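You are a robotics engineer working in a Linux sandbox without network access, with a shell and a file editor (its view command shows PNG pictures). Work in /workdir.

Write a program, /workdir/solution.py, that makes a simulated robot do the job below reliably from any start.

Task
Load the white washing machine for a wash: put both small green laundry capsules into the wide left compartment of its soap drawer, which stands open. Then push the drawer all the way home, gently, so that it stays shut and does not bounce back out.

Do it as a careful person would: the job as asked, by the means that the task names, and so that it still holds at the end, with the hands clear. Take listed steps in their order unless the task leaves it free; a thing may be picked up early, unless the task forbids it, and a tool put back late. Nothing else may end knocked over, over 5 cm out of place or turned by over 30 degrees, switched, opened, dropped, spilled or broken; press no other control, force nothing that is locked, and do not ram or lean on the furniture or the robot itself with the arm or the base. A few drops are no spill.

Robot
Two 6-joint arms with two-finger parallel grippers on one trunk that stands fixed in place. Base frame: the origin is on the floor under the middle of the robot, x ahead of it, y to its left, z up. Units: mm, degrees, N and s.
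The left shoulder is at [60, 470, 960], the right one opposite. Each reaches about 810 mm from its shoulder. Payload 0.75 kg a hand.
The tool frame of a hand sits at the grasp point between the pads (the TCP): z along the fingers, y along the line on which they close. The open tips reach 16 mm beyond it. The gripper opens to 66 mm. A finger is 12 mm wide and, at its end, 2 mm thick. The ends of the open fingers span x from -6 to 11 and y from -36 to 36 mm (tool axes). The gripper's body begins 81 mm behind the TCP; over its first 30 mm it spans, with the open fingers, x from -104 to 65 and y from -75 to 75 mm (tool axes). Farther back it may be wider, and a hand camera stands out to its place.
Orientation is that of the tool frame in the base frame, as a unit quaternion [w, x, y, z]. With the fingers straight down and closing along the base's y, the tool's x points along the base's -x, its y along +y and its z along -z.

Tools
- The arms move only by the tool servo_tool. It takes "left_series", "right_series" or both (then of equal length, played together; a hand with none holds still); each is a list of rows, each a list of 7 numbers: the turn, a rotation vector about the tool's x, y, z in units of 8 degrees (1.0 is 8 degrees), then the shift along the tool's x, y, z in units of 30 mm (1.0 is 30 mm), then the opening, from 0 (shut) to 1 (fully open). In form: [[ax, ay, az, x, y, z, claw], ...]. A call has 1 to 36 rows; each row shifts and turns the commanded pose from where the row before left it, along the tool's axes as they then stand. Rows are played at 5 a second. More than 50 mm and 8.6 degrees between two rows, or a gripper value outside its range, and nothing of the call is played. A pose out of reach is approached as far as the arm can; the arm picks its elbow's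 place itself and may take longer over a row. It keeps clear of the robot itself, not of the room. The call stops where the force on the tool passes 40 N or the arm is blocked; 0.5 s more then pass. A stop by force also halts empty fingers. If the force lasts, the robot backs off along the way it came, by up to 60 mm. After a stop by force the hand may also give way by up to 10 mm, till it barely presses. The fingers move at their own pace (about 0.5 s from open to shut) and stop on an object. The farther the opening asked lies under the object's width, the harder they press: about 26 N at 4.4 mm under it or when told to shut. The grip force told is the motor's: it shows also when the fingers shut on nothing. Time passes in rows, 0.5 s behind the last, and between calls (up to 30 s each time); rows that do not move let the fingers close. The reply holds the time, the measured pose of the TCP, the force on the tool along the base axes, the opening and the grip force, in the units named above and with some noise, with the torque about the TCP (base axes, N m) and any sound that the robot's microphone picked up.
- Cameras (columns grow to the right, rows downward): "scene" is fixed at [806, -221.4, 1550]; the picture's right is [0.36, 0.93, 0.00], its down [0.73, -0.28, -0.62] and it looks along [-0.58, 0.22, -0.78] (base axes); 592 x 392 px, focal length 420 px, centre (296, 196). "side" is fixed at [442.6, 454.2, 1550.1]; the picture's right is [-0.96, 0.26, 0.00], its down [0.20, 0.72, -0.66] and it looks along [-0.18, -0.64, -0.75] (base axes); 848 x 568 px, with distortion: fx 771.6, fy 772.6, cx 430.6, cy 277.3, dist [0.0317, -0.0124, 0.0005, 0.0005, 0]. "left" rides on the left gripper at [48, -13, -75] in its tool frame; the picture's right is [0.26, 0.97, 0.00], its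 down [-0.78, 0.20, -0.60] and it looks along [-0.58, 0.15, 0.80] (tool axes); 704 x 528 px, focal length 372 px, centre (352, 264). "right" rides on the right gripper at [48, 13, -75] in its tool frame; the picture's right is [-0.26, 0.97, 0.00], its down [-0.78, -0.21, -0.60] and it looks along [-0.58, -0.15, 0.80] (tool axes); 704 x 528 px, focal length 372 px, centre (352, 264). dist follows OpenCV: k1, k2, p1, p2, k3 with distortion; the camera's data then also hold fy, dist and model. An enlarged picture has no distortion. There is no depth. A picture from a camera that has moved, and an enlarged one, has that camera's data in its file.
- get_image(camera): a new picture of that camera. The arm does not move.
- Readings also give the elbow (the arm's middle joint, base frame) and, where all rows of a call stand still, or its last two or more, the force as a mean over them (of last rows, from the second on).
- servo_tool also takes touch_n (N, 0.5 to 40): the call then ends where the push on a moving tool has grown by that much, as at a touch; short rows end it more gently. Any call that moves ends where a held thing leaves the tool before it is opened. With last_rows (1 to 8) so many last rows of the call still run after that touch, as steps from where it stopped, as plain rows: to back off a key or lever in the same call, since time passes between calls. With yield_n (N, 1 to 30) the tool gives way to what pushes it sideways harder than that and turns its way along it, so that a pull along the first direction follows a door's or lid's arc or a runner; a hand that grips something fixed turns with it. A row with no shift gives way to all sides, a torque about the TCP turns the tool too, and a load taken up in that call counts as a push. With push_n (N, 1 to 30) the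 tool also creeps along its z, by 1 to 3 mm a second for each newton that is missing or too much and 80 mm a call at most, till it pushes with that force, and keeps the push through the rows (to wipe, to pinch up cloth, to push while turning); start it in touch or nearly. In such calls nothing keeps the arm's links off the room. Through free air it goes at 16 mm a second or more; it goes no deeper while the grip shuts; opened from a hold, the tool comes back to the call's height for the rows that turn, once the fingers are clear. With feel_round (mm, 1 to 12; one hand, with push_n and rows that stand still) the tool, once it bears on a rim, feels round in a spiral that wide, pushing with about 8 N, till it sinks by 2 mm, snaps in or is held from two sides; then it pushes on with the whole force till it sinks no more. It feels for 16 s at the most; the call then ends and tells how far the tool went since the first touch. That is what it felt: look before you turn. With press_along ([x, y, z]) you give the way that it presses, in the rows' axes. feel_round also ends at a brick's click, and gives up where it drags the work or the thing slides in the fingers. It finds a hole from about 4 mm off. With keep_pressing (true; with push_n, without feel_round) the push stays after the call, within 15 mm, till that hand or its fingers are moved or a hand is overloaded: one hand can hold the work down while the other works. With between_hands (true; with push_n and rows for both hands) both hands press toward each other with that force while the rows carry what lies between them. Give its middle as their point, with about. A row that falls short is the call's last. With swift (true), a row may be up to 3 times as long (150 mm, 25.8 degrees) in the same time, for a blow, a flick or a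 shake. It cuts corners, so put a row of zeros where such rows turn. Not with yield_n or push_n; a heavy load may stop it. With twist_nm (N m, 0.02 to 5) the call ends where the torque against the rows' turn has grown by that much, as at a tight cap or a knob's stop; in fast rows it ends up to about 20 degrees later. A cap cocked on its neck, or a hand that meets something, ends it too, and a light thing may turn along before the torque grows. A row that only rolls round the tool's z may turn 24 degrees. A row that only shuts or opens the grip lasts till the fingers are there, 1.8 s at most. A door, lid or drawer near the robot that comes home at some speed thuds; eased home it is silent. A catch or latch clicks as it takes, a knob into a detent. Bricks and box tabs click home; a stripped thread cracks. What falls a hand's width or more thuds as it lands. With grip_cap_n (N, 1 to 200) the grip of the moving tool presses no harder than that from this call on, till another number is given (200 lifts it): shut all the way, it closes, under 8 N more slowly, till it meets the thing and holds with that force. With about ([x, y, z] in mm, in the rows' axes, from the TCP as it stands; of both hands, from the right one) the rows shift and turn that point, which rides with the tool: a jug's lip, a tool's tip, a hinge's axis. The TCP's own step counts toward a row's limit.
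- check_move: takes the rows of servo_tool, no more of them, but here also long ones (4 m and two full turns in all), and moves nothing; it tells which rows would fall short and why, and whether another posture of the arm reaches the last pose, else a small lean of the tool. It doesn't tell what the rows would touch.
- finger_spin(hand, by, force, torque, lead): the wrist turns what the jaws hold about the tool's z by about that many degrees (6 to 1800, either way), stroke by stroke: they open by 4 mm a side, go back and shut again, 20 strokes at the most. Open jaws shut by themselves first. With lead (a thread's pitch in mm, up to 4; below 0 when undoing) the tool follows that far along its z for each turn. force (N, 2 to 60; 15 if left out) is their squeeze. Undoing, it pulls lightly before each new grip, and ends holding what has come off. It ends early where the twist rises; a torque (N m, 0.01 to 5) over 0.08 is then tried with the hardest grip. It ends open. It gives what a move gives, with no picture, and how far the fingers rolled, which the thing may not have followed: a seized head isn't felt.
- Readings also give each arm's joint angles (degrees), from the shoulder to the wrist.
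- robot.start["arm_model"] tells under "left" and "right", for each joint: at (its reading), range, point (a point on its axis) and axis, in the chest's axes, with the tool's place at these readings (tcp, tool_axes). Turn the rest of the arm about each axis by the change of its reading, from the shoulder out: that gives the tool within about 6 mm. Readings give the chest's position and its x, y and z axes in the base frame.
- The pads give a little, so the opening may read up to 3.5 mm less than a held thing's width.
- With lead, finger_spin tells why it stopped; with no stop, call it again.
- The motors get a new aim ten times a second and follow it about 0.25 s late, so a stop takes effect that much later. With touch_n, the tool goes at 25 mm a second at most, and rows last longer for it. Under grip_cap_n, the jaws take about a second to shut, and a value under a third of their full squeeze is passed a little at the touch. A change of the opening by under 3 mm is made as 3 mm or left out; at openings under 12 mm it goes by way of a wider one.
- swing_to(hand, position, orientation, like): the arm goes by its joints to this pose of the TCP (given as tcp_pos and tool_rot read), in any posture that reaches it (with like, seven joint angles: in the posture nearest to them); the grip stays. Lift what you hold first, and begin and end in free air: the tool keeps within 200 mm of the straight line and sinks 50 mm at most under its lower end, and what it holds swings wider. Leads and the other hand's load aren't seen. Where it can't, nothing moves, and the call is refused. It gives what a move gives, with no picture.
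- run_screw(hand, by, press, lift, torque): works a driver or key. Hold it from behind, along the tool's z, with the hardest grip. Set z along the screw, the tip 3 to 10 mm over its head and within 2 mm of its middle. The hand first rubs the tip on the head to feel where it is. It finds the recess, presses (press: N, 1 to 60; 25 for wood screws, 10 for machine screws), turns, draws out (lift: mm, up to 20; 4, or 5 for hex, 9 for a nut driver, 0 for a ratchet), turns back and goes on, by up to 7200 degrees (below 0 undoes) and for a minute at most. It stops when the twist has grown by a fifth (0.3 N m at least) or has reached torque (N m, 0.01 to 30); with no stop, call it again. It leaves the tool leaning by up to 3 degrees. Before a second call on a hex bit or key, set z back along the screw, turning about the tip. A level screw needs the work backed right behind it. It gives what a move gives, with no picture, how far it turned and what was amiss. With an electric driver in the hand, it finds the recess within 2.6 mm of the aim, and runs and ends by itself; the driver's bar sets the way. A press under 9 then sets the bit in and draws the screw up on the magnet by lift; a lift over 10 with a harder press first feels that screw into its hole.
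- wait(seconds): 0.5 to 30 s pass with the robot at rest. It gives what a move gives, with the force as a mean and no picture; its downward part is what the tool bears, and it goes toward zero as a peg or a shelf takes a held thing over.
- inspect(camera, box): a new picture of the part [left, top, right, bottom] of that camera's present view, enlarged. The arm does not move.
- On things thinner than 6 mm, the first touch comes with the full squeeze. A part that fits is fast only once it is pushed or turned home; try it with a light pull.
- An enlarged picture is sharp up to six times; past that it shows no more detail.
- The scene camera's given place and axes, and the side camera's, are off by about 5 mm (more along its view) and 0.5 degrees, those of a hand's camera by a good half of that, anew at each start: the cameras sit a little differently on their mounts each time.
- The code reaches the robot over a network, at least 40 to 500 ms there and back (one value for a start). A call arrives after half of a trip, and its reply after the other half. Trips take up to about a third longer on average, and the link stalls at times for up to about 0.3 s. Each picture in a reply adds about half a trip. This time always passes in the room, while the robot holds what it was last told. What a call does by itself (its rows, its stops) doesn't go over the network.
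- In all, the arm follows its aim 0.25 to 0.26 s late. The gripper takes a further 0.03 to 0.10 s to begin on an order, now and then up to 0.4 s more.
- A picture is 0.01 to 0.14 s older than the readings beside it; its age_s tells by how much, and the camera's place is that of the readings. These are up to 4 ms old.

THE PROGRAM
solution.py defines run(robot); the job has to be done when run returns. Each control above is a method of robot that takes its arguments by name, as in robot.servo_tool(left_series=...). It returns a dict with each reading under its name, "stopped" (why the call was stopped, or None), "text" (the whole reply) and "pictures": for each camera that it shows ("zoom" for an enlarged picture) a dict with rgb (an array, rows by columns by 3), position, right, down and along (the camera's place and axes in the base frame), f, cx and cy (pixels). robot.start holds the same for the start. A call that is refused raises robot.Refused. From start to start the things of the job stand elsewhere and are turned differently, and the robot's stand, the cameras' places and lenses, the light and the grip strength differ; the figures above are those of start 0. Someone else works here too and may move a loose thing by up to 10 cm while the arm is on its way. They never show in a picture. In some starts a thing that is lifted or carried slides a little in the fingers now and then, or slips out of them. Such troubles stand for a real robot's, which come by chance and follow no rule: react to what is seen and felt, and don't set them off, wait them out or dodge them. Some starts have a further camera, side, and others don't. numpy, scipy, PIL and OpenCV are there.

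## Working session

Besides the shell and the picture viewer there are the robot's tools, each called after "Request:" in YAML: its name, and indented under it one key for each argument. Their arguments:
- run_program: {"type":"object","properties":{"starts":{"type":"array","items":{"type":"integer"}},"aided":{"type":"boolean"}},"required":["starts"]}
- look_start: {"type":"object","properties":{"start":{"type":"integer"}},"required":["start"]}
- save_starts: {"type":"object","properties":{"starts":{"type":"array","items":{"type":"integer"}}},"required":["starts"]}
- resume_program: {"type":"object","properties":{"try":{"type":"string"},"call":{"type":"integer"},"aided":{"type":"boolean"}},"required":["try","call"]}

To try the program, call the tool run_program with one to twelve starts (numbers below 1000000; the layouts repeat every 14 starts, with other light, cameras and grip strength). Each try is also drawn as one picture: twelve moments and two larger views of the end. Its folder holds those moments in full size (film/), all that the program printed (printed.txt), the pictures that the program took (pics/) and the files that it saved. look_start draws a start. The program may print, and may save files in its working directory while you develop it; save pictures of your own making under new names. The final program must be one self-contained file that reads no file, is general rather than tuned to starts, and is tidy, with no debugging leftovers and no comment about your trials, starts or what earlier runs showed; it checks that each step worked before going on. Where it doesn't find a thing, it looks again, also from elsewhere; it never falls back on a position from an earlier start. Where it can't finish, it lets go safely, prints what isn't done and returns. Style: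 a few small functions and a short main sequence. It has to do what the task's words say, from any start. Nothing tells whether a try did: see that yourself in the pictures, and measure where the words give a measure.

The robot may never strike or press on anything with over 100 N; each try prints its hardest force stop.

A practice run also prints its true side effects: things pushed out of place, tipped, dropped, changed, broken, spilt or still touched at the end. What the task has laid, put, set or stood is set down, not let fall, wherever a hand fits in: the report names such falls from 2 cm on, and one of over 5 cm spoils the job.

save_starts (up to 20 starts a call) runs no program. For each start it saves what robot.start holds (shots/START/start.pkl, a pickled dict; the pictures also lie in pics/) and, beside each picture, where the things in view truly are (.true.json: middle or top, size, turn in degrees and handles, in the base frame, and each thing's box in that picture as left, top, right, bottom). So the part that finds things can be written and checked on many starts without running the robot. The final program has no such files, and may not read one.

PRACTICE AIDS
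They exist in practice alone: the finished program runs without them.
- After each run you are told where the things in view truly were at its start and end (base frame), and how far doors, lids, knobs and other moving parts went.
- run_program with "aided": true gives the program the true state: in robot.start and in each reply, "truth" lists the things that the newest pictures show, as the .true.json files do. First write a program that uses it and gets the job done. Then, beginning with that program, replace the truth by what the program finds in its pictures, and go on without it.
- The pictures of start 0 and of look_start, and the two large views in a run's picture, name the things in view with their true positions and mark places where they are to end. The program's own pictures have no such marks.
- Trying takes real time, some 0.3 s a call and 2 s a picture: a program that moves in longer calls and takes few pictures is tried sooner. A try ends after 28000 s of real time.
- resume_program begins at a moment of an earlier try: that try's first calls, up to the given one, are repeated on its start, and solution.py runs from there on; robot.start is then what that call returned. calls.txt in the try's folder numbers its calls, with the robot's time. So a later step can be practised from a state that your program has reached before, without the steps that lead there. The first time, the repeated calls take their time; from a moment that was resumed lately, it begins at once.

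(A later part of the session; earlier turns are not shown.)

```bash
cd /workdir; cat > util.py <<'E'
import pickle, json, glob, os, numpy as np
def load(i):
    return pickle.load(open(f'/workdir/shots/{i}/start.pkl','rb'))
def truth(i):
    d={}
    for f in sorted(glob.glob(f'/workdir/shots/{i}/pics/*.true.json')):
        for t in json.load(open(f))['things']:
            k=(t['name'],tuple(t.get('centre',t.get('top',()))))
            d[k]=t
    return list(d.values())
E
python3 -c "
from util import *
for i in range(20):
    s=load(i)
    print('==',i,list(s['pictures']),s['left_tcp_pos'],s['right_tcp_pos'],s['chest position'], 'scene',s['pictures']['scene']['position'],s['pictures']['scene']['f'],s['pictures']['left']['f'], s['left_tool_rot'])
    for t in truth(i):
        n=t['name']
        if 'capsule' in n or 'drawer' in n or 'bottle' in n or 'jug' in n or 'program dial' in n:
            print('   ',n,{k:v for k,v in t.items() if k not in('name','box','moves','tilt','shut_open')})
    print('   others',[ (t['name']) for t in truth(i) if not any(w in t['name'] for w in ('capsule','drawer','bottle','lid','button'))])
"

```

```text
== 0 ['scene', 'right', 'left', 'side'] [338.2, 105.4, 1018.3] [387.5, -235.2, 1019.7] [0.0, -0.1, 960.1] scene [ 806.  -221.4 1550. ] 420.1 371.7 [-0.004, 0.001, 1.0, 0.005]
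    laundry capsule {'centre': [561.0, -9.0, 859.0], 'size': [42.0, 38.0, 18.0], 'yaw': 90.0, 'foot_top_z': [850.0, 868.0]}
    washing machine soap drawer inside {'top': [370.0, 49.0, 741.0], 'size': [80.0, 150.0], 'yaw': -90.0}
    laundry capsule {'centre': [544.0, -203.0, 859.0], 'size': [42.0, 38.0, 18.0], 'yaw': 101.0, 'foot_top_z': [850.0, 868.0]}
    washing machine soap drawer {'centre': [347.0, 5.0, 770.0], 'handles': [[242.0, 10.0, 751.0]], 'axis': [-1.0, 0.0, 0.0], 'now': 180.0}
    washing machine program dial {'centre': [436.0, -175.0, 776.0], 'handles': [[434.0, -175.0, 776.0]], 'axis': [1.0, 0.0, 0.0], 'pivot': [446.0, -175.0, 776.0], 'now': 0.0}
    open detergent bottle {'centre': [670.0, -300.0, 935.0], 'size': [76.0, 72.0, 170.0], 'yaw': -90.0, 'foot_top_z': [850.0, 1020.0]}
   others ['washing machine program dial', 'powder scale', 'calcium tablet']
== 1 ['scene', 'right', 'left', 'side'] [261.9, 125.1, 1087.7] [322.4, -145.6, 1048.7] [0.1, -0.1, 960.1] scene [ 802.1 -235.6 1569.4] 442.3 371.7 [-0.003, 0.001, 1.0, 0.005]
    laundry capsule {'centre': [618.0, -63.0, 859.0], 'size': [42.0, 38.0, 18.0], 'yaw': -19.0, 'foot_top_z': [850.0, 868.0]}
    washing machine soap drawer inside {'top': [420.0, 99.0, 741.0], 'size': [80.0, 150.0], 'yaw': -90.0}
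    laundry capsule {'centre': [570.0, -185.0, 859.0], 'size': [42.0, 38.0, 18.0], 'yaw': 60.0, 'foot_top_z': [850.0, 868.0]}
    washing machine soap drawer {'centre': [397.0, 55.0, 770.0], 'handles': [[292.0, 60.0, 751.0]], 'axis': [-1.0, 0.0, 0.0], 'now': 180.0}
    washing machine program dial {'centre': [486.0, -125.0, 776.0], 'handles': [[484.0, -125.0, 776.0]], 'axis': [1.0, 0.0, 0.0], 'pivot': [496.0, -125.0, 776.0], 'now': 0.0}
    open detergent bottle {'centre': [720.0, -250.0, 935.0], 'size': [76.0, 72.0, 170.0], 'yaw': -90.0, 'foot_top_z': [850.0, 1020.0]}
   others ['washing machine program dial']
== 2 ['scene', 'right', 'left', 'side'] [353.3, 30.4, 1016.9] [389.1, -345.0, 1061.5] [-0.0, 0.0, 960.1] scene [ 644.8  361.  1535.8] 513.2 371.7 [-0.004, 0.001, 1.0, 0.007]
    laundry capsule {'centre': [675.0, -134.0, 859.0], 'size': [42.0, 38.0, 18.0], 'yaw': -11.0, 'foot_top_z': [850.0, 868.0]}
    washing machine soap drawer inside {'top': [370.0, -51.0, 741.0], 'size': [80.0, 150.0], 'yaw': -90.0}
    laundry capsule {'centre': [546.0, -303.0, 859.0], 'size': [42.0, 38.0, 18.0], 'yaw': -86.0, 'foot_top_z': [850.0, 868.0]}
    washing machine soap drawer {'centre': [347.0, -94.0, 770.0], 'handles': [[242.0, -90.0, 751.0]], 'axis': [-1.0, 0.0, 0.0], 'now': 180.0}
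    washing machine program dial {'centre': [436.0, -275.0, 776.0], 'handles': [[434.0, -275.0, 776.0]], 'axis': [1.0, 0.0, 0.0], 'pivot': [446.0, -275.0, 776.0], 'now': 0.0}
    open detergent bottle {'centre': [670.0, -400.0, 935.0], 'size': [76.0, 72.0, 170.0], 'yaw': -90.0, 'foot_top_z': [850.0, 1020.0]}
   others ['washing machine program dial', 'powder scale', 'calcium tablet']
== 3 ['scene', 'right', 'left', 'side'] [366.9, 201.1, 1018.9] [325.3, -140.2, 1019.1] [0.1, -0.1, 960.1] scene [ 415.1  864.9 1733.6] 538.5 371.7 [-0.004, 0.0, 1.0, 0.004]
    laundry capsule {'centre': [625.0, 59.0, 859.0], 'size': [42.0, 38.0, 18.0], 'yaw': 147.0, 'foot_top_z': [850.0, 868.0]}
    washing machine soap drawer inside {'top': [420.0, 99.0, 741.0], 'size': [80.0, 150.0], 'yaw': -90.0}
    laundry capsule {'centre': [569.0, -68.0, 859.0], 'size': [42.0, 38.0, 18.0], 'yaw': -55.0, 'foot_top_z': [850.0, 868.0]}
    washing machine soap drawer {'centre': [397.0, 56.0, 770.0], 'handles': [[292.0, 60.0, 751.0]], 'axis': [-1.0, 0.0, 0.0], 'now': 180.0}
    washing machine program dial {'centre': [486.0, -125.0, 776.0], 'handles': [[484.0, -125.0, 776.0]], 'axis': [1.0, 0.0, 0.0], 'pivot': [496.0, -125.0, 776.0], 'now': 0.0}
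    tumble dryer program dial {'centre': [466.0, 505.0, 776.0], 'handles': [[464.0, 505.0, 776.0]], 'axis': [1.0, 0.0, 0.0], 'pivot': [476.0, 505.0, 776.0], 'now': 0.0}
    open detergent bottle {'centre': [720.0, -250.0, 935.0], 'size': [76.0, 72.0, 170.0], 'yaw': -90.0, 'foot_top_z': [850.0, 1020.0]}
   others ['washing machine program dial', 'powder scale', 'tumble dryer program dial']
== 4 ['scene', 'right', 'left', 'side'] [354.3, 223.0, 1070.1] [341.0, -92.4, 1018.4] [-0.1, 0.1, 960.1] scene [ 740.6  868.2 1662.3] 538.5 371.7 [-0.004, 0.0, 1.0, 0.004]
    laundry capsule {'centre': [632.0, 83.0, 859.0], 'size': [42.0, 38.0, 18.0], 'yaw': 101.0, 'foot_top_z': [850.0, 868.0]}
    washing machine soap drawer inside {'top': [370.0, 99.0, 741.0], 'size': [80.0, 150.0], 'yaw': -90.0}
    laundry capsule {'centre': [594.0, -138.0, 859.0], 'size': [42.0, 38.0, 18.0], 'yaw': -28.0, 'foot_top_z': [850.0, 868.0]}
    washing machine soap drawer {'centre': [347.0, 56.0, 770.0], 'handles': [[242.0, 60.0, 751.0]], 'axis': [-1.0, 0.0, 0.0], 'now': 180.0}
    washing machine program dial {'centre': [436.0, -125.0, 776.0], 'handles': [[434.0, -125.0, 776.0]], 'axis': [1.0, 0.0, 0.0], 'pivot': [446.0, -125.0, 776.0], 'now': 0.0}
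    open detergent bottle {'centre': [670.0, -250.0, 935.0], 'size': [76.0, 72.0, 170.0], 'yaw': -90.0, 'foot_top_z': [850.0, 1020.0]}
    tumble dryer program dial {'centre': [416.0, 505.0, 776.0], 'handles': [[414.0, 505.0, 776.0]], 'axis': [1.0, 0.0, 0.0], 'pivot': [426.0, 505.0, 776.0], 'now': 0.0}
    measuring jug {'centre': [750.0, 3.0, 922.0], 'size': [173.0, 120.0, 145.0], 'yaw': -90.0, 'foot_top_z': [850.0, 995.0], 'handles': [[750.0, -77.0, 930.0]]}
   others ['washing machine program dial', 'powder scale', 'tumble dryer program dial', 'measuring jug']
== 5 ['scene', 'right', 'left', 'side'] [303.0, 183.7, 1107.9] [351.0, -45.9, 1017.1] [0.1, 0.0, 960.1] scene [ 376.3  738.7 1350.7] 499.2 371.7 [-0.003, 0.001, 1.0, 0.004]
    laundry capsule {'centre': [603.0, 121.0, 859.0], 'size': [42.0, 38.0, 18.0], 'yaw': -175.0, 'foot_top_z': [850.0, 868.0]}
    washing machine soap drawer inside {'top': [370.0, 149.0, 741.0], 'size': [80.0, 150.0], 'yaw': -90.0}
    laundry capsule {'centre': [555.0, -99.0, 859.0], 'size': [42.0, 38.0, 18.0], 'yaw': 17.0, 'foot_top_z': [850.0, 868.0]}
    washing machine soap drawer {'centre': [347.0, 105.0, 770.0], 'handles': [[242.0, 110.0, 751.0]], 'axis': [-1.0, 0.0, 0.0], 'now': 180.0}
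    washing machine program dial {'centre': [436.0, -75.0, 776.0], 'handles': [[434.0, -75.0, 776.0]], 'axis': [1.0, 0.0, 0.0], 'pivot': [446.0, -75.0, 776.0], 'now': 0.0}
    measuring jug {'centre': [672.0, -10.0, 922.0], 'size': [173.0, 120.0, 145.0], 'yaw': -90.0, 'foot_top_z': [850.0, 995.0], 'handles': [[672.0, -90.0, 930.0]]}
    open detergent bottle {'centre': [670.0, -200.0, 935.0], 'size': [76.0, 72.0, 170.0], 'yaw': -90.0, 'foot_top_z': [850.0, 1020.0]}
   others ['washing machine program dial', 'measuring jug']
== 6 ['scene', 'right', 'left', 'side'] [309.9, 171.8, 1072.7] [284.3, -59.2, 1064.6] [-0.1, -0.1, 960.0] scene [ 647.8  964.7 1566. ] 538.5 371.7 [-0.003, 0.001, 1.0, 0.004]
    laundry capsule {'centre': [615.0, 102.0, 859.0], 'size': [42.0, 38.0, 18.0], 'yaw': 132.0, 'foot_top_z': [850.0, 868.0]}
    washing machine soap drawer inside {'top': [370.0, 99.0, 741.0], 'size': [80.0, 150.0], 'yaw': -90.0}
    laundry capsule {'centre': [559.0, -95.0, 859.0], 'size': [42.0, 38.0, 18.0], 'yaw': 1.0, 'foot_top_z': [850.0, 868.0]}
    washing machine soap drawer {'centre': [347.0, 55.0, 770.0], 'handles': [[242.0, 60.0, 751.0]], 'axis': [-1.0, 0.0, 0.0], 'now': 180.0}
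    washing machine program dial {'centre': [436.0, -125.0, 776.0], 'handles': [[434.0, -125.0, 776.0]], 'axis': [1.0, 0.0, 0.0], 'pivot': [446.0, -125.0, 776.0], 'now': 0.0}
    measuring jug {'centre': [674.0, -60.0, 922.0], 'size': [173.0, 120.0, 145.0], 'yaw': -90.0, 'foot_top_z': [850.0, 995.0], 'handles': [[674.0, -140.0, 930.0]]}
   others ['washing machine program dial', 'measuring jug', 'powder scale']
== 7 ['scene', 'right', 'left', 'side'] [398.2, 307.1, 1058.1] [347.9, -64.6, 1017.7] [0.1, 0.2, 960.2] scene [-249.1  522.4 1380.6] 538.5 371.7 [-0.005, 0.001, 1.0, 0.003]
    laundry capsule {'centre': [679.0, 133.0, 859.0], 'size': [42.0, 38.0, 18.0], 'yaw': -3.0, 'foot_top_z': [850.0, 868.0]}
    laundry capsule {'centre': [509.0, -15.0, 859.0], 'size': [42.0, 38.0, 18.0], 'yaw': -107.0, 'foot_top_z': [850.0, 868.0]}
    washing machine soap drawer {'centre': [347.0, 105.0, 770.0], 'handles': [[242.0, 110.0, 751.0]], 'axis': [-1.0, 0.0, 0.0], 'now': 180.0}
    washing machine program dial {'centre': [436.0, -75.0, 776.0], 'handles': [[434.0, -75.0, 776.0]], 'axis': [1.0, 0.0, 0.0], 'pivot': [446.0, -75.0, 776.0], 'now': 0.0}
    open detergent bottle {'centre': [670.0, -200.0, 935.0], 'size': [76.0, 72.0, 170.0], 'yaw': -90.0, 'foot_top_z': [850.0, 1020.0]}
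    tumble dryer program dial {'centre': [416.0, 555.0, 776.0], 'handles': [[414.0, 555.0, 776.0]], 'axis': [1.0, 0.0, 0.0], 'pivot': [426.0, 555.0, 776.0], 'now': 0.0}
    measuring jug {'centre': [750.0, -50.0, 922.0], 'size': [173.0, 120.0, 145.0], 'yaw': -90.0, 'foot_top_z': [850.0, 995.0], 'handles': [[750.0, -130.0, 930.0]]}
   others ['washing machine program dial', 'powder scale', 'tumble dryer program dial', 'measuring jug']
== 8 ['scene', 'right', 'left', 'side'] [286.8, 208.6, 1143.7] [283.4, -62.2, 1079.1] [-0.0, -0.1, 960.0] scene [ 378.7  730.1 1412.9] 538.5 371.7 [-0.003, 0.001, 1.0, 0.004]
    laundry capsule {'centre': [582.0, 126.0, 859.0], 'size': [42.0, 38.0, 18.0], 'yaw': 81.0, 'foot_top_z': [850.0, 868.0]}
    washing machine soap drawer inside {'top': [370.0, 99.0, 741.0], 'size': [80.0, 150.0], 'yaw': -90.0}
    laundry capsule {'centre': [493.0, -13.0, 859.0], 'size': [42.0, 38.0, 18.0], 'yaw': 150.0, 'foot_top_z': [850.0, 868.0]}
    washing machine soap drawer {'centre': [347.0, 55.0, 770.0], 'handles': [[242.0, 60.0, 751.0]], 'axis': [-1.0, 0.0, 0.0], 'now': 180.0}
    washing machine program dial {'centre': [436.0, -125.0, 776.0], 'handles': [[434.0, -125.0, 776.0]], 'axis': [1.0, 0.0, 0.0], 'pivot': [446.0, -125.0, 776.0], 'now': 0.0}
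    measuring jug {'centre': [695.0, -60.0, 922.0], 'size': [173.0, 120.0, 145.0], 'yaw': -90.0, 'foot_top_z': [850.0, 995.0], 'handles': [[695.0, -140.0, 930.0]]}
   others ['washing machine program dial', 'measuring jug']
== 9 ['scene', 'right', 'left', 'side'] [303.2, 353.2, 1055.7] [352.3, -31.2, 1017.6] [0.1, 0.2, 959.9] scene [ 541.4  675.6 1609.4] 538.5 371.7 [-0.004, 0.0, 1.0, 0.002]
    laundry capsule {'centre': [704.0, 248.0, 859.0], 'size': [42.0, 38.0, 18.0], 'yaw': 133.0, 'foot_top_z': [850.0, 868.0]}
    washing machine soap drawer inside {'top': [370.0, 249.0, 741.0], 'size': [80.0, 150.0], 'yaw': -90.0}
    laundry capsule {'centre': [664.0, 68.0, 859.0], 'size': [42.0, 38.0, 18.0], 'yaw': -110.0, 'foot_top_z': [850.0, 868.0]}
    washing machine soap drawer {'centre': [347.0, 206.0, 770.0], 'handles': [[242.0, 210.0, 751.0]], 'axis': [-1.0, 0.0, 0.0], 'now': 180.0}
    washing machine program dial {'centre': [436.0, 25.0, 776.0], 'handles': [[434.0, 25.0, 776.0]], 'axis': [1.0, 0.0, 0.0], 'pivot': [446.0, 25.0, 776.0], 'now': 0.0}
    open detergent bottle {'centre': [670.0, -100.0, 935.0], 'size': [76.0, 72.0, 170.0], 'yaw': -90.0, 'foot_top_z': [850.0, 1020.0]}
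   others ['washing machine program dial', 'powder scale', 'calcium tablet']
== 10 ['scene', 'right', 'left', 'side'] [372.5, 190.0, 1019.1] [337.5, -106.4, 1018.2] [0.0, -0.1, 959.9] scene [ 587.  -780.8 1796.9] 538.5 371.7 [-0.004, 0.0, 1.0, 0.004]
    laundry capsule {'centre': [648.0, 78.0, 859.0], 'size': [42.0, 38.0, 18.0], 'yaw': 132.0, 'foot_top_z': [850.0, 868.0]}
    washing machine soap drawer inside {'top': [370.0, 49.0, 741.0], 'size': [80.0, 150.0], 'yaw': -90.0}
    laundry capsule {'centre': [517.0, -147.0, 859.0], 'size': [42.0, 38.0, 18.0], 'yaw': 144.0, 'foot_top_z': [850.0, 868.0]}
    washing machine soap drawer {'centre': [347.0, 5.0, 770.0], 'handles': [[242.0, 10.0, 751.0]], 'axis': [-1.0, 0.0, 0.0], 'now': 180.0}
    washing machine program dial {'centre': [436.0, -175.0, 776.0], 'handles': [[434.0, -175.0, 776.0]], 'axis': [1.0, 0.0, 0.0], 'pivot': [446.0, -175.0, 776.0], 'now': 0.0}
    measuring jug {'centre': [674.0, -110.0, 922.0], 'size': [173.0, 120.0, 145.0], 'yaw': -90.0, 'foot_top_z': [850.0, 995.0], 'handles': [[674.0, -190.0, 930.0]]}
    tumble dryer program dial {'centre': [416.0, 455.0, 776.0], 'handles': [[414.0, 455.0, 776.0]], 'axis': [1.0, 0.0, 0.0], 'pivot': [426.0, 455.0, 776.0], 'now': 0.0}
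    open detergent bottle {'centre': [670.0, -300.0, 935.0], 'size': [76.0, 72.0, 170.0], 'yaw': -90.0, 'foot_top_z': [850.0, 1020.0]}
   others ['washing machine program dial', 'powder scale', 'measuring jug', 'tumble dryer program dial']
== 11 ['scene', 'right', 'left', 'side'] [299.2, 190.8, 1109.1] [281.6, -72.6, 1090.4] [-0.0, -0.1, 959.9] scene [ 725.1  561.3 1492.6] 523.3 371.7 [-0.002, 0.001, 1.0, 0.004]
    laundry capsule {'centre': [647.0, 165.0, 859.0], 'size': [42.0, 38.0, 18.0], 'yaw': -100.0, 'foot_top_z': [850.0, 868.0]}
    washing machine soap drawer inside {'top': [370.0, 149.0, 741.0], 'size': [80.0, 150.0], 'yaw': -90.0}
    laundry capsule {'centre': [544.0, -46.0, 859.0], 'size': [42.0, 38.0, 18.0], 'yaw': 1.0, 'foot_top_z': [850.0, 868.0]}
    washing machine soap drawer {'centre': [347.0, 105.0, 770.0], 'handles': [[242.0, 110.0, 751.0]], 'axis': [-1.0, 0.0, 0.0], 'now': 180.0}
    washing machine program dial {'centre': [436.0, -75.0, 776.0], 'handles': [[434.0, -75.0, 776.0]], 'axis': [1.0, 0.0, 0.0], 'pivot': [446.0, -75.0, 776.0], 'now': 0.0}
    open detergent bottle {'centre': [670.0, -200.0, 935.0], 'size': [76.0, 72.0, 170.0], 'yaw': -90.0, 'foot_top_z': [850.0, 1020.0]}
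   others ['washing machine program dial']
== 12 ['scene', 'right', 'left', 'side'] [370.3, 267.8, 1087.5] [344.9, -77.6, 1017.9] [0.0, 0.1, 959.9] scene [ 641.9 -449.4 1404.7] 518.0 371.7 [-0.004, 0.0, 1.0, 0.003]
    laundry capsule {'centre': [552.0, 115.0, 859.0], 'size': [42.0, 38.0, 18.0], 'yaw': 143.0, 'foot_top_z': [850.0, 868.0]}
    washing machine soap drawer inside {'top': [370.0, 99.0, 741.0], 'size': [80.0, 150.0], 'yaw': -90.0}
    laundry capsule {'centre': [501.0, -68.0, 859.0], 'size': [42.0, 38.0, 18.0], 'yaw': 142.0, 'foot_top_z': [850.0, 868.0]}
    washing machine soap drawer {'centre': [347.0, 56.0, 770.0], 'handles': [[242.0, 60.0, 751.0]], 'axis': [-1.0, 0.0, 0.0], 'now': 180.0}
    washing machine program dial {'centre': [436.0, -125.0, 776.0], 'handles': [[434.0, -125.0, 776.0]], 'axis': [1.0, 0.0, 0.0], 'pivot': [446.0, -125.0, 776.0], 'now': 0.0}
    measuring jug {'centre': [662.0, -60.0, 922.0], 'size': [173.0, 120.0, 145.0], 'yaw': -90.0, 'foot_top_z': [850.0, 995.0], 'handles': [[662.0, -140.0, 930.0]]}
    open detergent bottle {'centre': [670.0, -250.0, 935.0], 'size': [76.0, 72.0, 170.0], 'yaw': -90.0, 'foot_top_z': [850.0, 1020.0]}
    tumble dryer program dial {'centre': [416.0, 505.0, 776.0], 'handles': [[414.0, 505.0, 776.0]], 'axis': [1.0, 0.0, 0.0], 'pivot': [426.0, 505.0, 776.0], 'now': 0.0}
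   others ['washing machine program dial', 'measuring jug', 'powder scale', 'tumble dryer program dial']
== 13 ['scene', 'right', 'left', 'side'] [389.5, 269.6, 1043.8] [277.8, -83.7, 1070.1] [0.0, -0.2, 960.0] scene [ 292.8 -565.2 1444.1] 538.5 371.7 [-0.005, 0.001, 1.0, 0.003]
    laundry capsule {'centre': [624.0, 109.0, 859.0], 'size': [42.0, 38.0, 18.0], 'yaw': -135.0, 'foot_top_z': [850.0, 868.0]}
    washing machine soap drawer inside {'top': [370.0, 99.0, 741.0], 'size': [80.0, 150.0], 'yaw': -90.0}
    laundry capsule {'centre': [577.0, -70.0, 859.0], 'size': [42.0, 38.0, 18.0], 'yaw': -100.0, 'foot_top_z': [850.0, 868.0]}
    washing machine soap drawer {'centre': [347.0, 55.0, 770.0], 'handles': [[242.0, 60.0, 751.0]], 'axis': [-1.0, 0.0, 0.0], 'now': 180.0}
    washing machine program dial {'centre': [436.0, -125.0, 776.0], 'handles': [[434.0, -125.0, 776.0]], 'axis': [1.0, 0.0, 0.0], 'pivot': [446.0, -125.0, 776.0], 'now': 0.0}
    tumble dryer program dial {'centre': [416.0, 505.0, 776.0], 'handles': [[414.0, 505.0, 776.0]], 'axis': [1.0, 0.0, 0.0], 'pivot': [426.0, 505.0, 776.0], 'now': 0.0}
   others ['powder scale', 'washing machine program dial', 'tumble dryer program dial']
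== 14 ['scene', 'right', 'left', 'side'] [327.0, 135.8, 1018.8] [372.8, -189.9, 1019.1] [0.1, -0.0, 960.0] scene [ 663.  -372.4 1597.3] 420.2 371.7 [-0.004, 0.001, 1.0, 0.005]
    laundry capsule {'centre': [561.0, -9.0, 859.0], 'size': [42.0, 38.0, 18.0], 'yaw': 90.0, 'foot_top_z': [850.0, 868.0]}
    washing machine soap drawer inside {'top': [370.0, 49.0, 741.0], 'size': [80.0, 150.0], 'yaw': -90.0}
    laundry capsule {'centre': [544.0, -203.0, 859.0], 'size': [42.0, 38.0, 18.0], 'yaw': 101.0, 'foot_top_z': [850.0, 868.0]}
    washing machine soap drawer {'centre': [347.0, 5.0, 770.0], 'handles': [[242.0, 10.0, 751.0]], 'axis': [-1.0, 0.0, 0.0], 'now': 180.0}
    washing machine program dial {'centre': [436.0, -175.0, 776.0], 'handles': [[434.0, -175.0, 776.0]], 'axis': [1.0, 0.0, 0.0], 'pivot': [446.0, -175.0, 776.0], 'now': 0.0}
    open detergent bottle {'centre': [670.0, -300.0, 935.0], 'size': [76.0, 72.0, 170.0], 'yaw': -90.0, 'foot_top_z': [850.0, 1020.0]}
    tumble dryer program dial {'centre': [416.0, 455.0, 776.0], 'handles': [[414.0, 455.0, 776.0]], 'axis': [1.0, 0.0, 0.0], 'pivot': [426.0, 455.0, 776.0], 'now': 0.0}
   others ['washing machine program dial', 'powder scale', 'tumble dryer program dial', 'calcium tablet']
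== 15 ['scene', 'right', 'left', 'side'] [269.5, 107.6, 1084.9] [261.7, -124.0, 1078.9] [0.0, -0.1, 960.0] scene [ 810.4 -161.6 1582.5] 438.5 371.7 [-0.003, 0.001, 1.0, 0.006]
    laundry capsule {'centre': [618.0, -63.0, 859.0], 'size': [42.0, 38.0, 18.0], 'yaw': -19.0, 'foot_top_z': [850.0, 868.0]}
    washing machine soap drawer inside {'top': [420.0, 99.0, 741.0], 'size': [80.0, 150.0], 'yaw': -90.0}
    laundry capsule {'centre': [570.0, -185.0, 859.0], 'size': [42.0, 38.0, 18.0], 'yaw': 60.0, 'foot_top_z': [850.0, 868.0]}
    washing machine soap drawer {'centre': [397.0, 55.0, 770.0], 'handles': [[292.0, 60.0, 751.0]], 'axis': [-1.0, 0.0, 0.0], 'now': 180.0}
    washing machine program dial {'centre': [486.0, -125.0, 776.0], 'handles': [[484.0, -125.0, 776.0]], 'axis': [1.0, 0.0, 0.0], 'pivot': [496.0, -125.0, 776.0], 'now': 0.0}
   others ['washing machine program dial']
== 16 ['scene', 'right', 'left', 'side'] [346.5, 74.9, 1017.7] [424.4, -362.1, 1064.3] [0.0, 0.1, 960.2] scene [-255.  -476.4 1418.9] 538.5 371.7 [-0.004, 0.001, 1.0, 0.006]
    laundry capsule {'centre': [675.0, -134.0, 859.0], 'size': [42.0, 38.0, 18.0], 'yaw': -11.0, 'foot_top_z': [850.0, 868.0]}
    washing machine soap drawer inside {'top': [370.0, -51.0, 741.0], 'size': [80.0, 150.0], 'yaw': -90.0}
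    laundry capsule {'centre': [546.0, -303.0, 859.0], 'size': [42.0, 38.0, 18.0], 'yaw': -86.0, 'foot_top_z': [850.0, 868.0]}
    washing machine soap drawer {'centre': [347.0, -95.0, 770.0], 'handles': [[242.0, -90.0, 751.0]], 'axis': [-1.0, 0.0, 0.0], 'now': 180.0}
    open detergent bottle {'centre': [670.0, -400.0, 935.0], 'size': [76.0, 72.0, 170.0], 'yaw': -90.0, 'foot_top_z': [850.0, 1020.0]}
    washing machine program dial {'centre': [436.0, -275.0, 776.0], 'handles': [[434.0, -275.0, 776.0]], 'axis': [1.0, 0.0, 0.0], 'pivot': [446.0, -275.0, 776.0], 'now': 0.0}
    tumble dryer program dial {'centre': [416.0, 355.0, 776.0], 'handles': [[414.0, 355.0, 776.0]], 'axis': [1.0, 0.0, 0.0], 'pivot': [426.0, 355.0, 776.0], 'now': 0.0}
   others ['washing machine program dial', 'powder scale', 'tumble dryer program dial', 'calcium tablet']
== 17 ['scene', 'right', 'left', 'side'] [324.7, 141.3, 1018.5] [277.2, -85.4, 1055.0] [0.1, 0.0, 959.9] scene [ 478.5  648.3 1427.7] 538.5 371.7 [-0.004, 0.001, 1.0, 0.005]
    laundry capsule {'centre': [625.0, 59.0, 859.0], 'size': [42.0, 38.0, 18.0], 'yaw': 147.0, 'foot_top_z': [850.0, 868.0]}
    washing machine soap drawer inside {'top': [420.0, 99.0, 741.0], 'size': [80.0, 150.0], 'yaw': -90.0}
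    laundry capsule {'centre': [569.0, -68.0, 859.0], 'size': [42.0, 38.0, 18.0], 'yaw': -55.0, 'foot_top_z': [850.0, 868.0]}
    washing machine soap drawer {'centre': [397.0, 56.0, 770.0], 'handles': [[292.0, 60.0, 751.0]], 'axis': [-1.0, 0.0, 0.0], 'now': 180.0}
    washing machine program dial {'centre': [486.0, -125.0, 776.0], 'handles': [[484.0, -125.0, 776.0]], 'axis': [1.0, 0.0, 0.0], 'pivot': [496.0, -125.0, 776.0], 'now': 0.0}
   others ['washing machine program dial', 'powder scale']
== 18 ['scene', 'right', 'left', 'side'] [319.7, 152.6, 1019.2] [337.3, -106.7, 1043.8] [-0.0, -0.1, 960.2] scene [ 782.4 -268.8 1595.6] 413.9 371.7 [-0.003, 0.001, 1.0, 0.005]
    laundry capsule {'centre': [632.0, 83.0, 859.0], 'size': [42.0, 38.0, 18.0], 'yaw': 101.0, 'foot_top_z': [850.0, 868.0]}
    washing machine soap drawer inside {'top': [370.0, 99.0, 741.0], 'size': [80.0, 150.0], 'yaw': -90.0}
    laundry capsule {'centre': [594.0, -138.0, 859.0], 'size': [42.0, 38.0, 18.0], 'yaw': -28.0, 'foot_top_z': [850.0, 868.0]}
    washing machine soap drawer {'centre': [347.0, 56.0, 770.0], 'handles': [[242.0, 60.0, 751.0]], 'axis': [-1.0, 0.0, 0.0], 'now': 180.0}
    washing machine program dial {'centre': [436.0, -125.0, 776.0], 'handles': [[434.0, -125.0, 776.0]], 'axis': [1.0, 0.0, 0.0], 'pivot': [446.0, -125.0, 776.0], 'now': 0.0}
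    open detergent bottle {'centre': [670.0, -250.0, 935.0], 'size': [76.0, 72.0, 170.0], 'yaw': -90.0, 'foot_top_z': [850.0, 1020.0]}
    tumble dryer program dial {'centre': [416.0, 505.0, 776.0], 'handles': [[414.0, 505.0, 776.0]], 'axis': [1.0, 0.0, 0.0], 'pivot': [426.0, 505.0, 776.0], 'now': 0.0}
    measuring jug {'centre': [750.0, 3.0, 922.0], 'size': [173.0, 120.0, 145.0], 'yaw': -90.0, 'foot_top_z': [850.0, 995.0], 'handles': [[750.0, -77.0, 930.0]]}
   others ['washing machine program dial', 'powder scale', 'tumble dryer program dial', 'measuring jug']
== 19 ['scene', 'right', 'left', 'side'] [388.7, 307.1, 1079.0] [347.0, -70.4, 1037.9] [0.1, -0.1, 960.0] scene [-133.7  510.5 1491.5] 538.5 371.7 [-0.004, 0.001, 1.0, 0.003]
    laundry capsule {'centre': [603.0, 121.0, 859.0], 'size': [42.0, 38.0, 18.0], 'yaw': -175.0, 'foot_top_z': [850.0, 868.0]}
    washing machine soap drawer inside {'top': [370.0, 149.0, 741.0], 'size': [80.0, 150.0], 'yaw': -90.0}
    laundry capsule {'centre': [555.0, -99.0, 859.0], 'size': [42.0, 38.0, 18.0], 'yaw': 17.0, 'foot_top_z': [850.0, 868.0]}
    washing machine soap drawer {'centre': [347.0, 106.0, 770.0], 'handles': [[242.0, 110.0, 751.0]], 'axis': [-1.0, 0.0, 0.0], 'now': 180.0}
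    washing machine program dial {'centre': [436.0, -75.0, 776.0], 'handles': [[434.0, -75.0, 776.0]], 'axis': [1.0, 0.0, 0.0], 'pivot': [446.0, -75.0, 776.0], 'now': 0.0}
    measuring jug {'centre': [672.0, -10.0, 922.0], 'size': [173.0, 120.0, 145.0], 'yaw': -90.0, 'foot_top_z': [850.0, 995.0], 'handles': [[672.0, -90.0, 930.0]]}
    open detergent bottle {'centre': [670.0, -200.0, 935.0], 'size': [76.0, 72.0, 170.0], 'yaw': -90.0, 'foot_top_z': [850.0, 1020.0]}
    tumble dryer program dial {'centre': [416.0, 555.0, 776.0], 'handles': [[414.0, 555.0, 776.0]], 'axis': [1.0, 0.0, 0.0], 'pivot': [426.0, 555.0, 776.0], 'now': 0.0}
   others ['washing machine program dial', 'powder scale', 'measuring jug', 'tumble dryer program dial']
```

```bash
cd /workdir; mkdir -p v; python3 -c "
from util import *
import cv2
for name,rng in (('a',range(0,9)),('b',range(9,18))):
    ims=[]
    for i in rng:
        s=load(i); im=s['pictures']['scene']['rgb'][:,:,::-1].copy()
        im=cv2.resize(im,(592,392))
        cv2.putText(im,str(i),(5,25),0,0.9,(0,255,255),2); ims.append(im)
    cv2.imwrite(f'v/scene_{name}.png',np.vstack([np.hstack(ims[k:k+3]) for k in (0,3,6)]))
"
```

```text
(no output)
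```

View /workdir/v/scene_a.png

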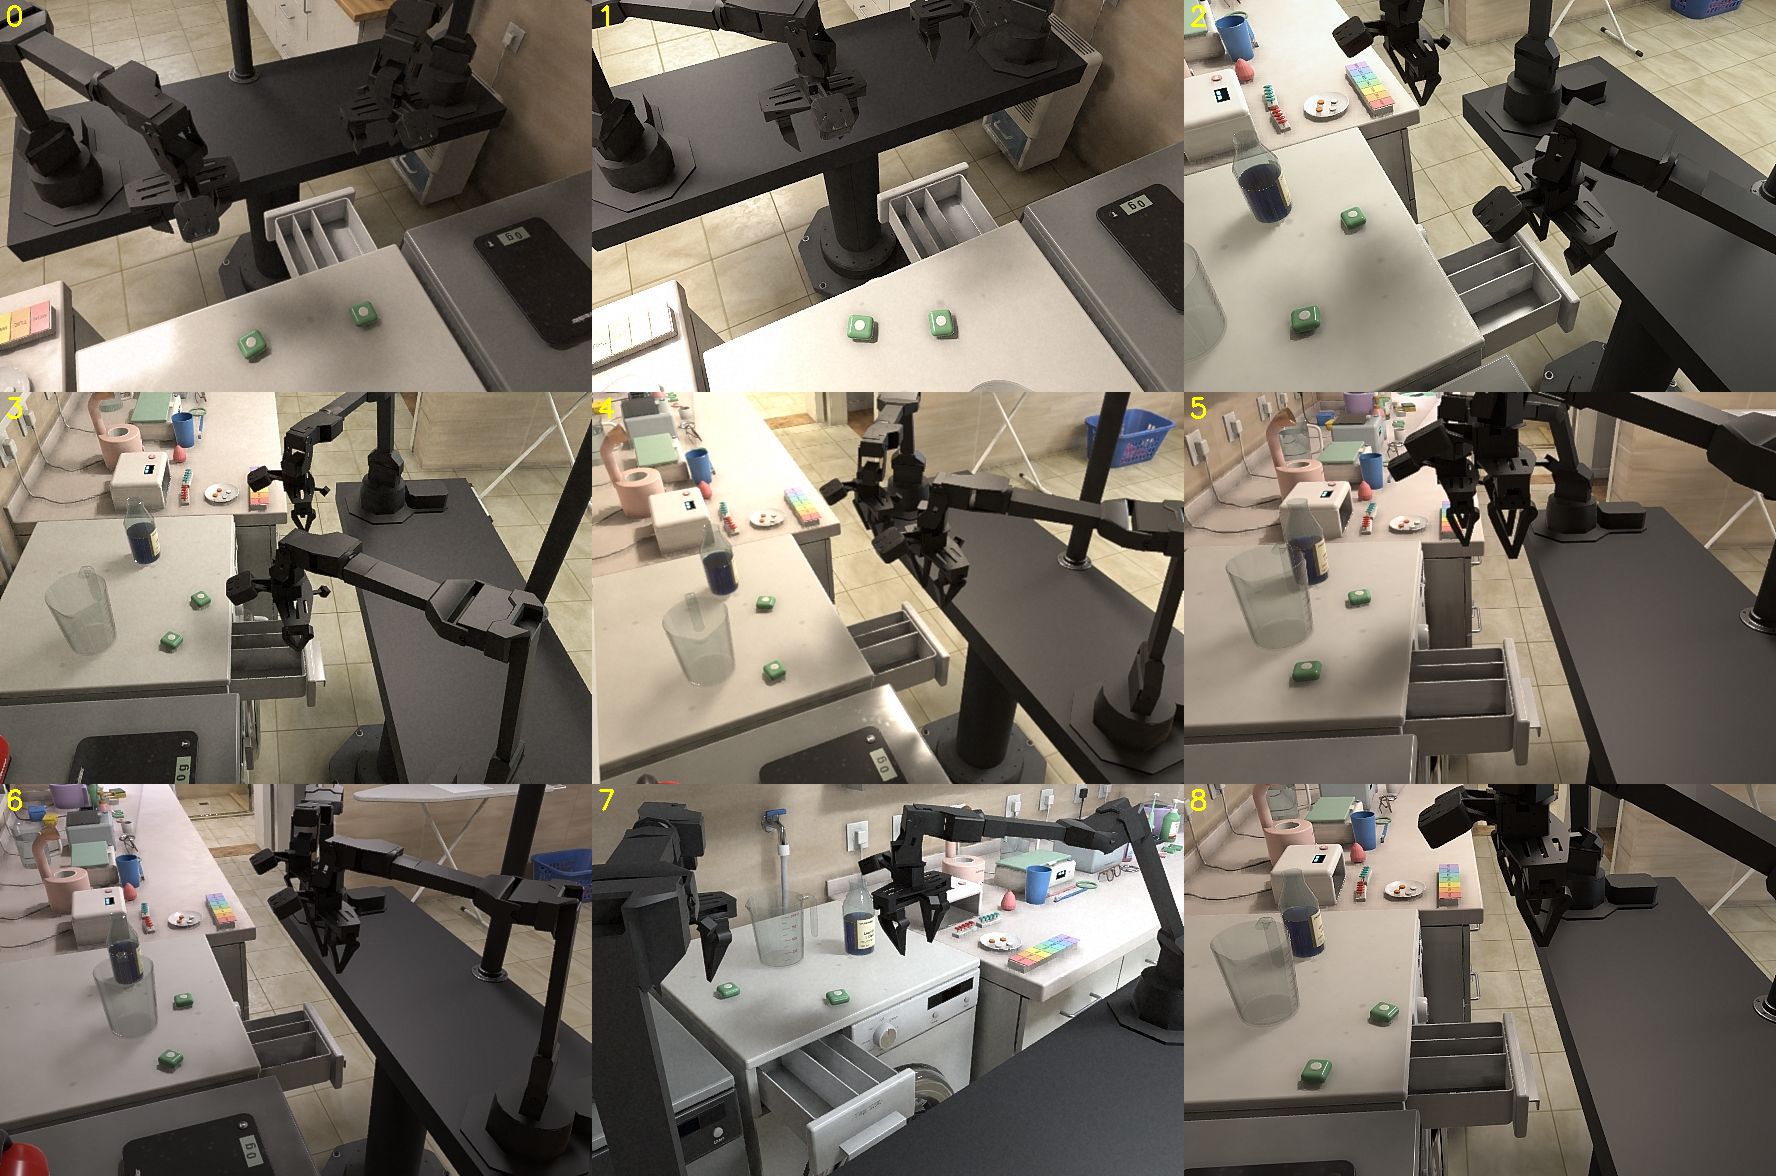

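View /workdir/v/scene_b.png

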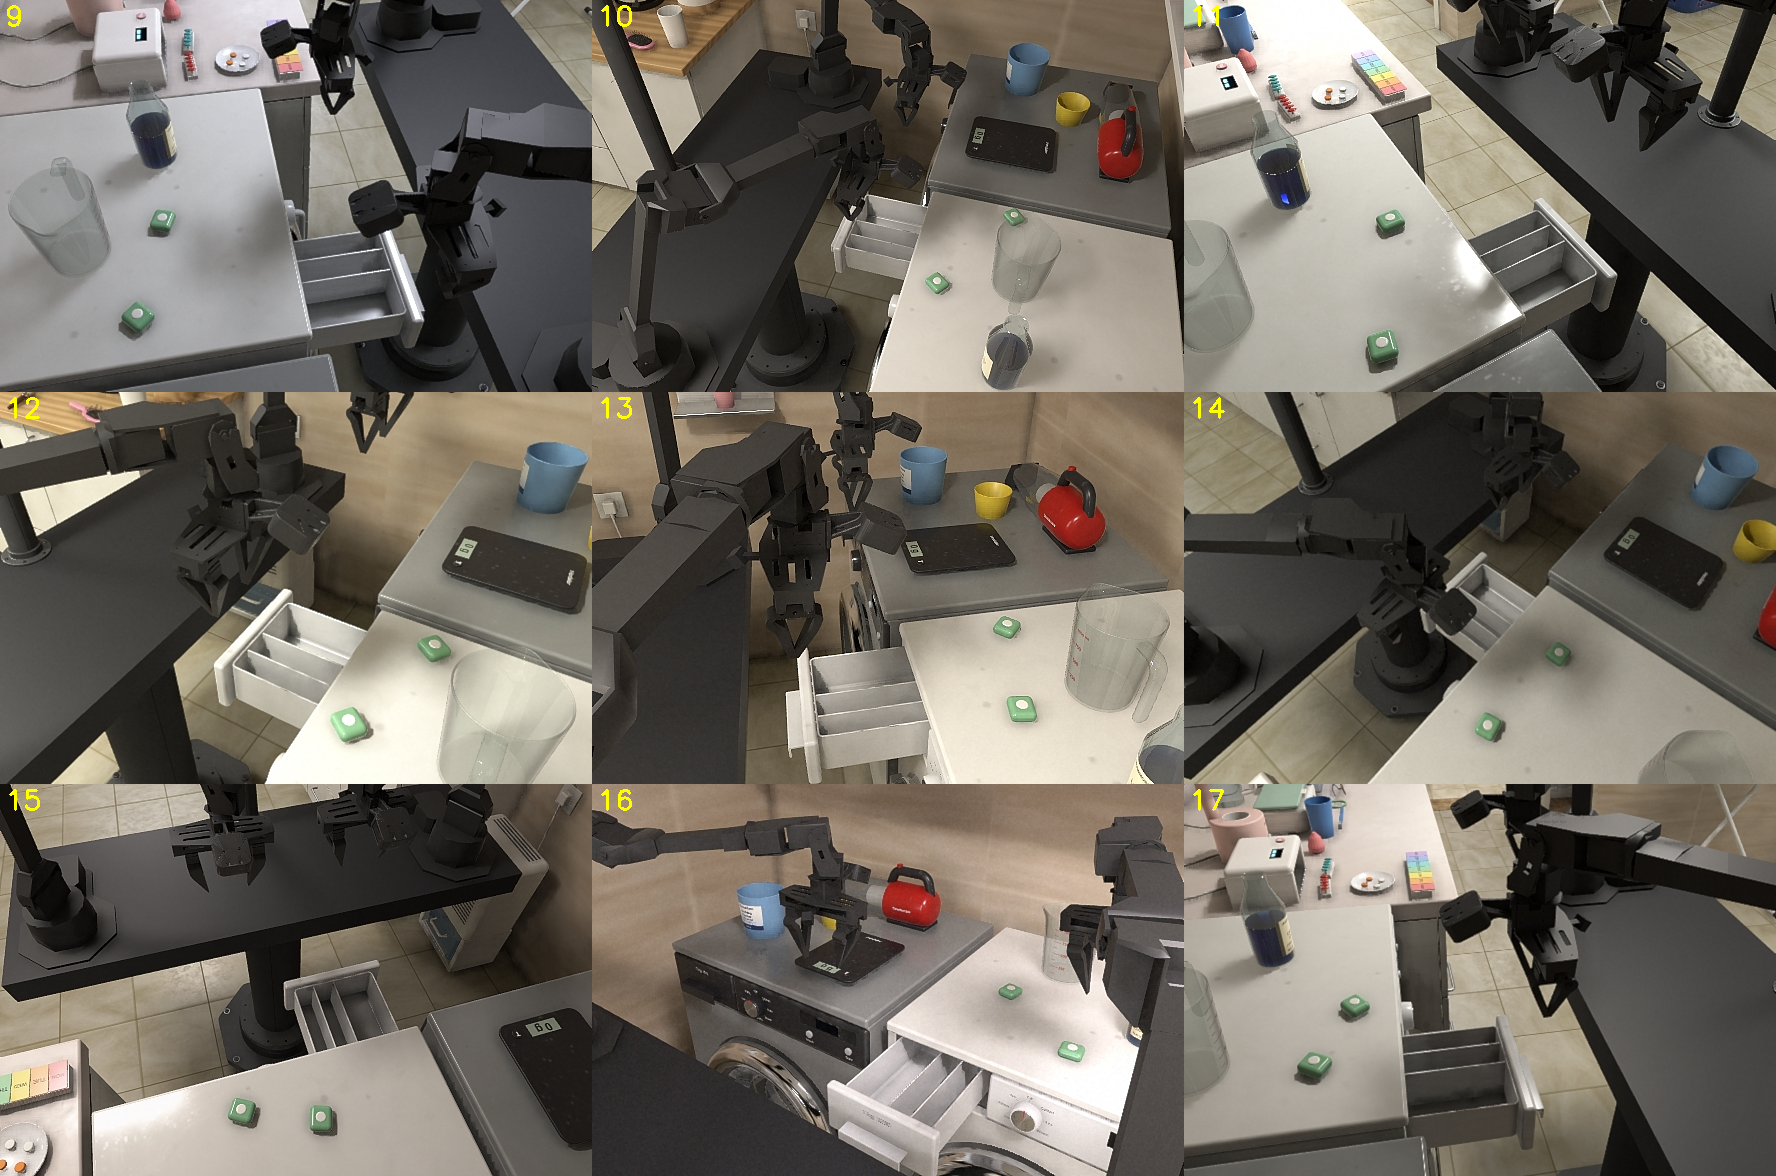

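```bash
cd /workdir; python3 -c "
from util import *
import cv2
ims=[]
for i in (1,2,5,7,9,12):
    s=load(i); im=s['pictures']['side']['rgb'][:,:,::-1].copy()
    print(i,im.shape,s['pictures']['side']['position'],s['pictures']['side']['f'])
    im=cv2.resize(im,(848,568))
    cv2.putText(im,str(i),(5,25),0,0.9,(0,255,255),2); ims.append(im)
cv2.imwrite(f'v/side.png',np.vstack([np.hstack(ims[k:k+2]) for k in (0,2,4)]))
for i in range(20):
    s=load(i); print(i,[ (c,p['rgb'].shape[:2],round(p['f'])) for c,p in s['pictures'].items()], s['pictures']['side']['position'])
"
```

```text
1 (568, 848, 3) [ 763.   369.4 1490.8] 771.6
2 (568, 848, 3) [ 278.2 -750.1 1535.9] 771.6
5 (568, 848, 3) [ 779.6 -221.7 1578.2] 616.5
7 (568, 848, 3) [ 730.   684.8 1441.4] 771.6
9 (568, 848, 3) [ 670.1 -433.8 1477.7] 771.6
12 (568, 848, 3) [ 416.   717.8 1405. ] 771.6
0 [('scene', (392, 592), 420), ('right', (528, 704), 372), ('left', (528, 704), 372), ('side', (568, 848), 772)] [ 442.6  454.2 1550.1]
1 [('scene', (392, 592), 442), ('right', (528, 704), 372), ('left', (528, 704), 372), ('side', (568, 848), 772)] [ 763.   369.4 1490.8]
2 [('scene', (392, 592), 513), ('right', (528, 704), 372), ('left', (528, 704), 372), ('side', (568, 848), 772)] [ 278.2 -750.1 1535.9]
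3 [('scene', (392, 592), 538), ('right', (528, 704), 372), ('left', (528, 704), 372), ('side', (568, 848), 772)] [ 792.   406.1 1495. ]
4 [('scene', (392, 592), 538), ('right', (528, 704), 372), ('left', (528, 704), 372), ('side', (568, 848), 729)] [ 758.1 -470.3 1451.1]
5 [('scene', (392, 592), 499), ('right', (528, 704), 372), ('left', (528, 704), 372), ('side', (568, 848), 616)] [ 779.6 -221.7 1578.2]
6 [('scene', (392, 592), 538), ('right', (528, 704), 372), ('left', (528, 704), 372), ('side', (568, 848), 772)] [ 602.1 -564.7 1443.1]
7 [('scene', (392, 592), 538), ('right', (528, 704), 372), ('left', (528, 704), 372), ('side', (568, 848), 772)] [ 730.   684.8 1441.4]
8 [('scene', (392, 592), 538), ('right', (528, 704), 372), ('left', (528, 704), 372), ('side', (568, 848), 772)] [ 705.3 -439.9 1412.9]
9 [('scene', (392, 592), 538), ('right', (528, 704), 372), ('left', (528, 704), 372), ('side', (568, 848), 772)] [ 670.1 -433.8 1477.7]
10 [('scene', (392, 592), 538), ('right', (528, 704), 372), ('left', (528, 704), 372), ('side', (568, 848), 772)] [ 617.2  555.9 1508.9]
11 [('scene', (392, 592), 523), ('right', (528, 704), 372), ('left', (528, 704), 372), ('side', (568, 848), 772)] [-258.   495.3 1351.5]
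12 [('scene', (392, 592), 518), ('right', (528, 704), 372), ('left', (528, 704), 372), ('side', (568, 848), 772)] [ 416.   717.8 1405. ]
13 [('scene', (392, 592), 538), ('right', (528, 704), 372), ('left', (528, 704), 372), ('side', (568, 848), 772)] [ 777.5 -415.  1902.1]
14 [('scene', (392, 592), 420), ('right', (528, 704), 372), ('left', (528, 704), 372), ('side', (568, 848), 772)] [ 566.2  791.8 1712.5]
15 [('scene', (392, 592), 438), ('right', (528, 704), 372), ('left', (528, 704), 372), ('side', (568, 848), 772)] [ 767.   516.4 1860.3]
16 [('scene', (392, 592), 538), ('right', (528, 704), 372), ('left', (528, 704), 372), ('side', (568, 848), 772)] [ 764.2  371.1 1461. ]
17 [('scene', (392, 592), 538), ('right', (528, 704), 372), ('left', (528, 704), 372), ('side', (568, 848), 772)] [ 707.4 -526.3 1406. ]
18 [('scene', (392, 592), 414), ('right', (528, 704), 372), ('left', (528, 704), 372), ('side', (568, 848), 772)] [ 880.1  424.9 1900.1]
19 [('scene', (392, 592), 538), ('right', (528, 704), 372), ('left', (528, 704), 372), ('side', (568, 848), 772)] [ 565.9  738.  1373.1]
```

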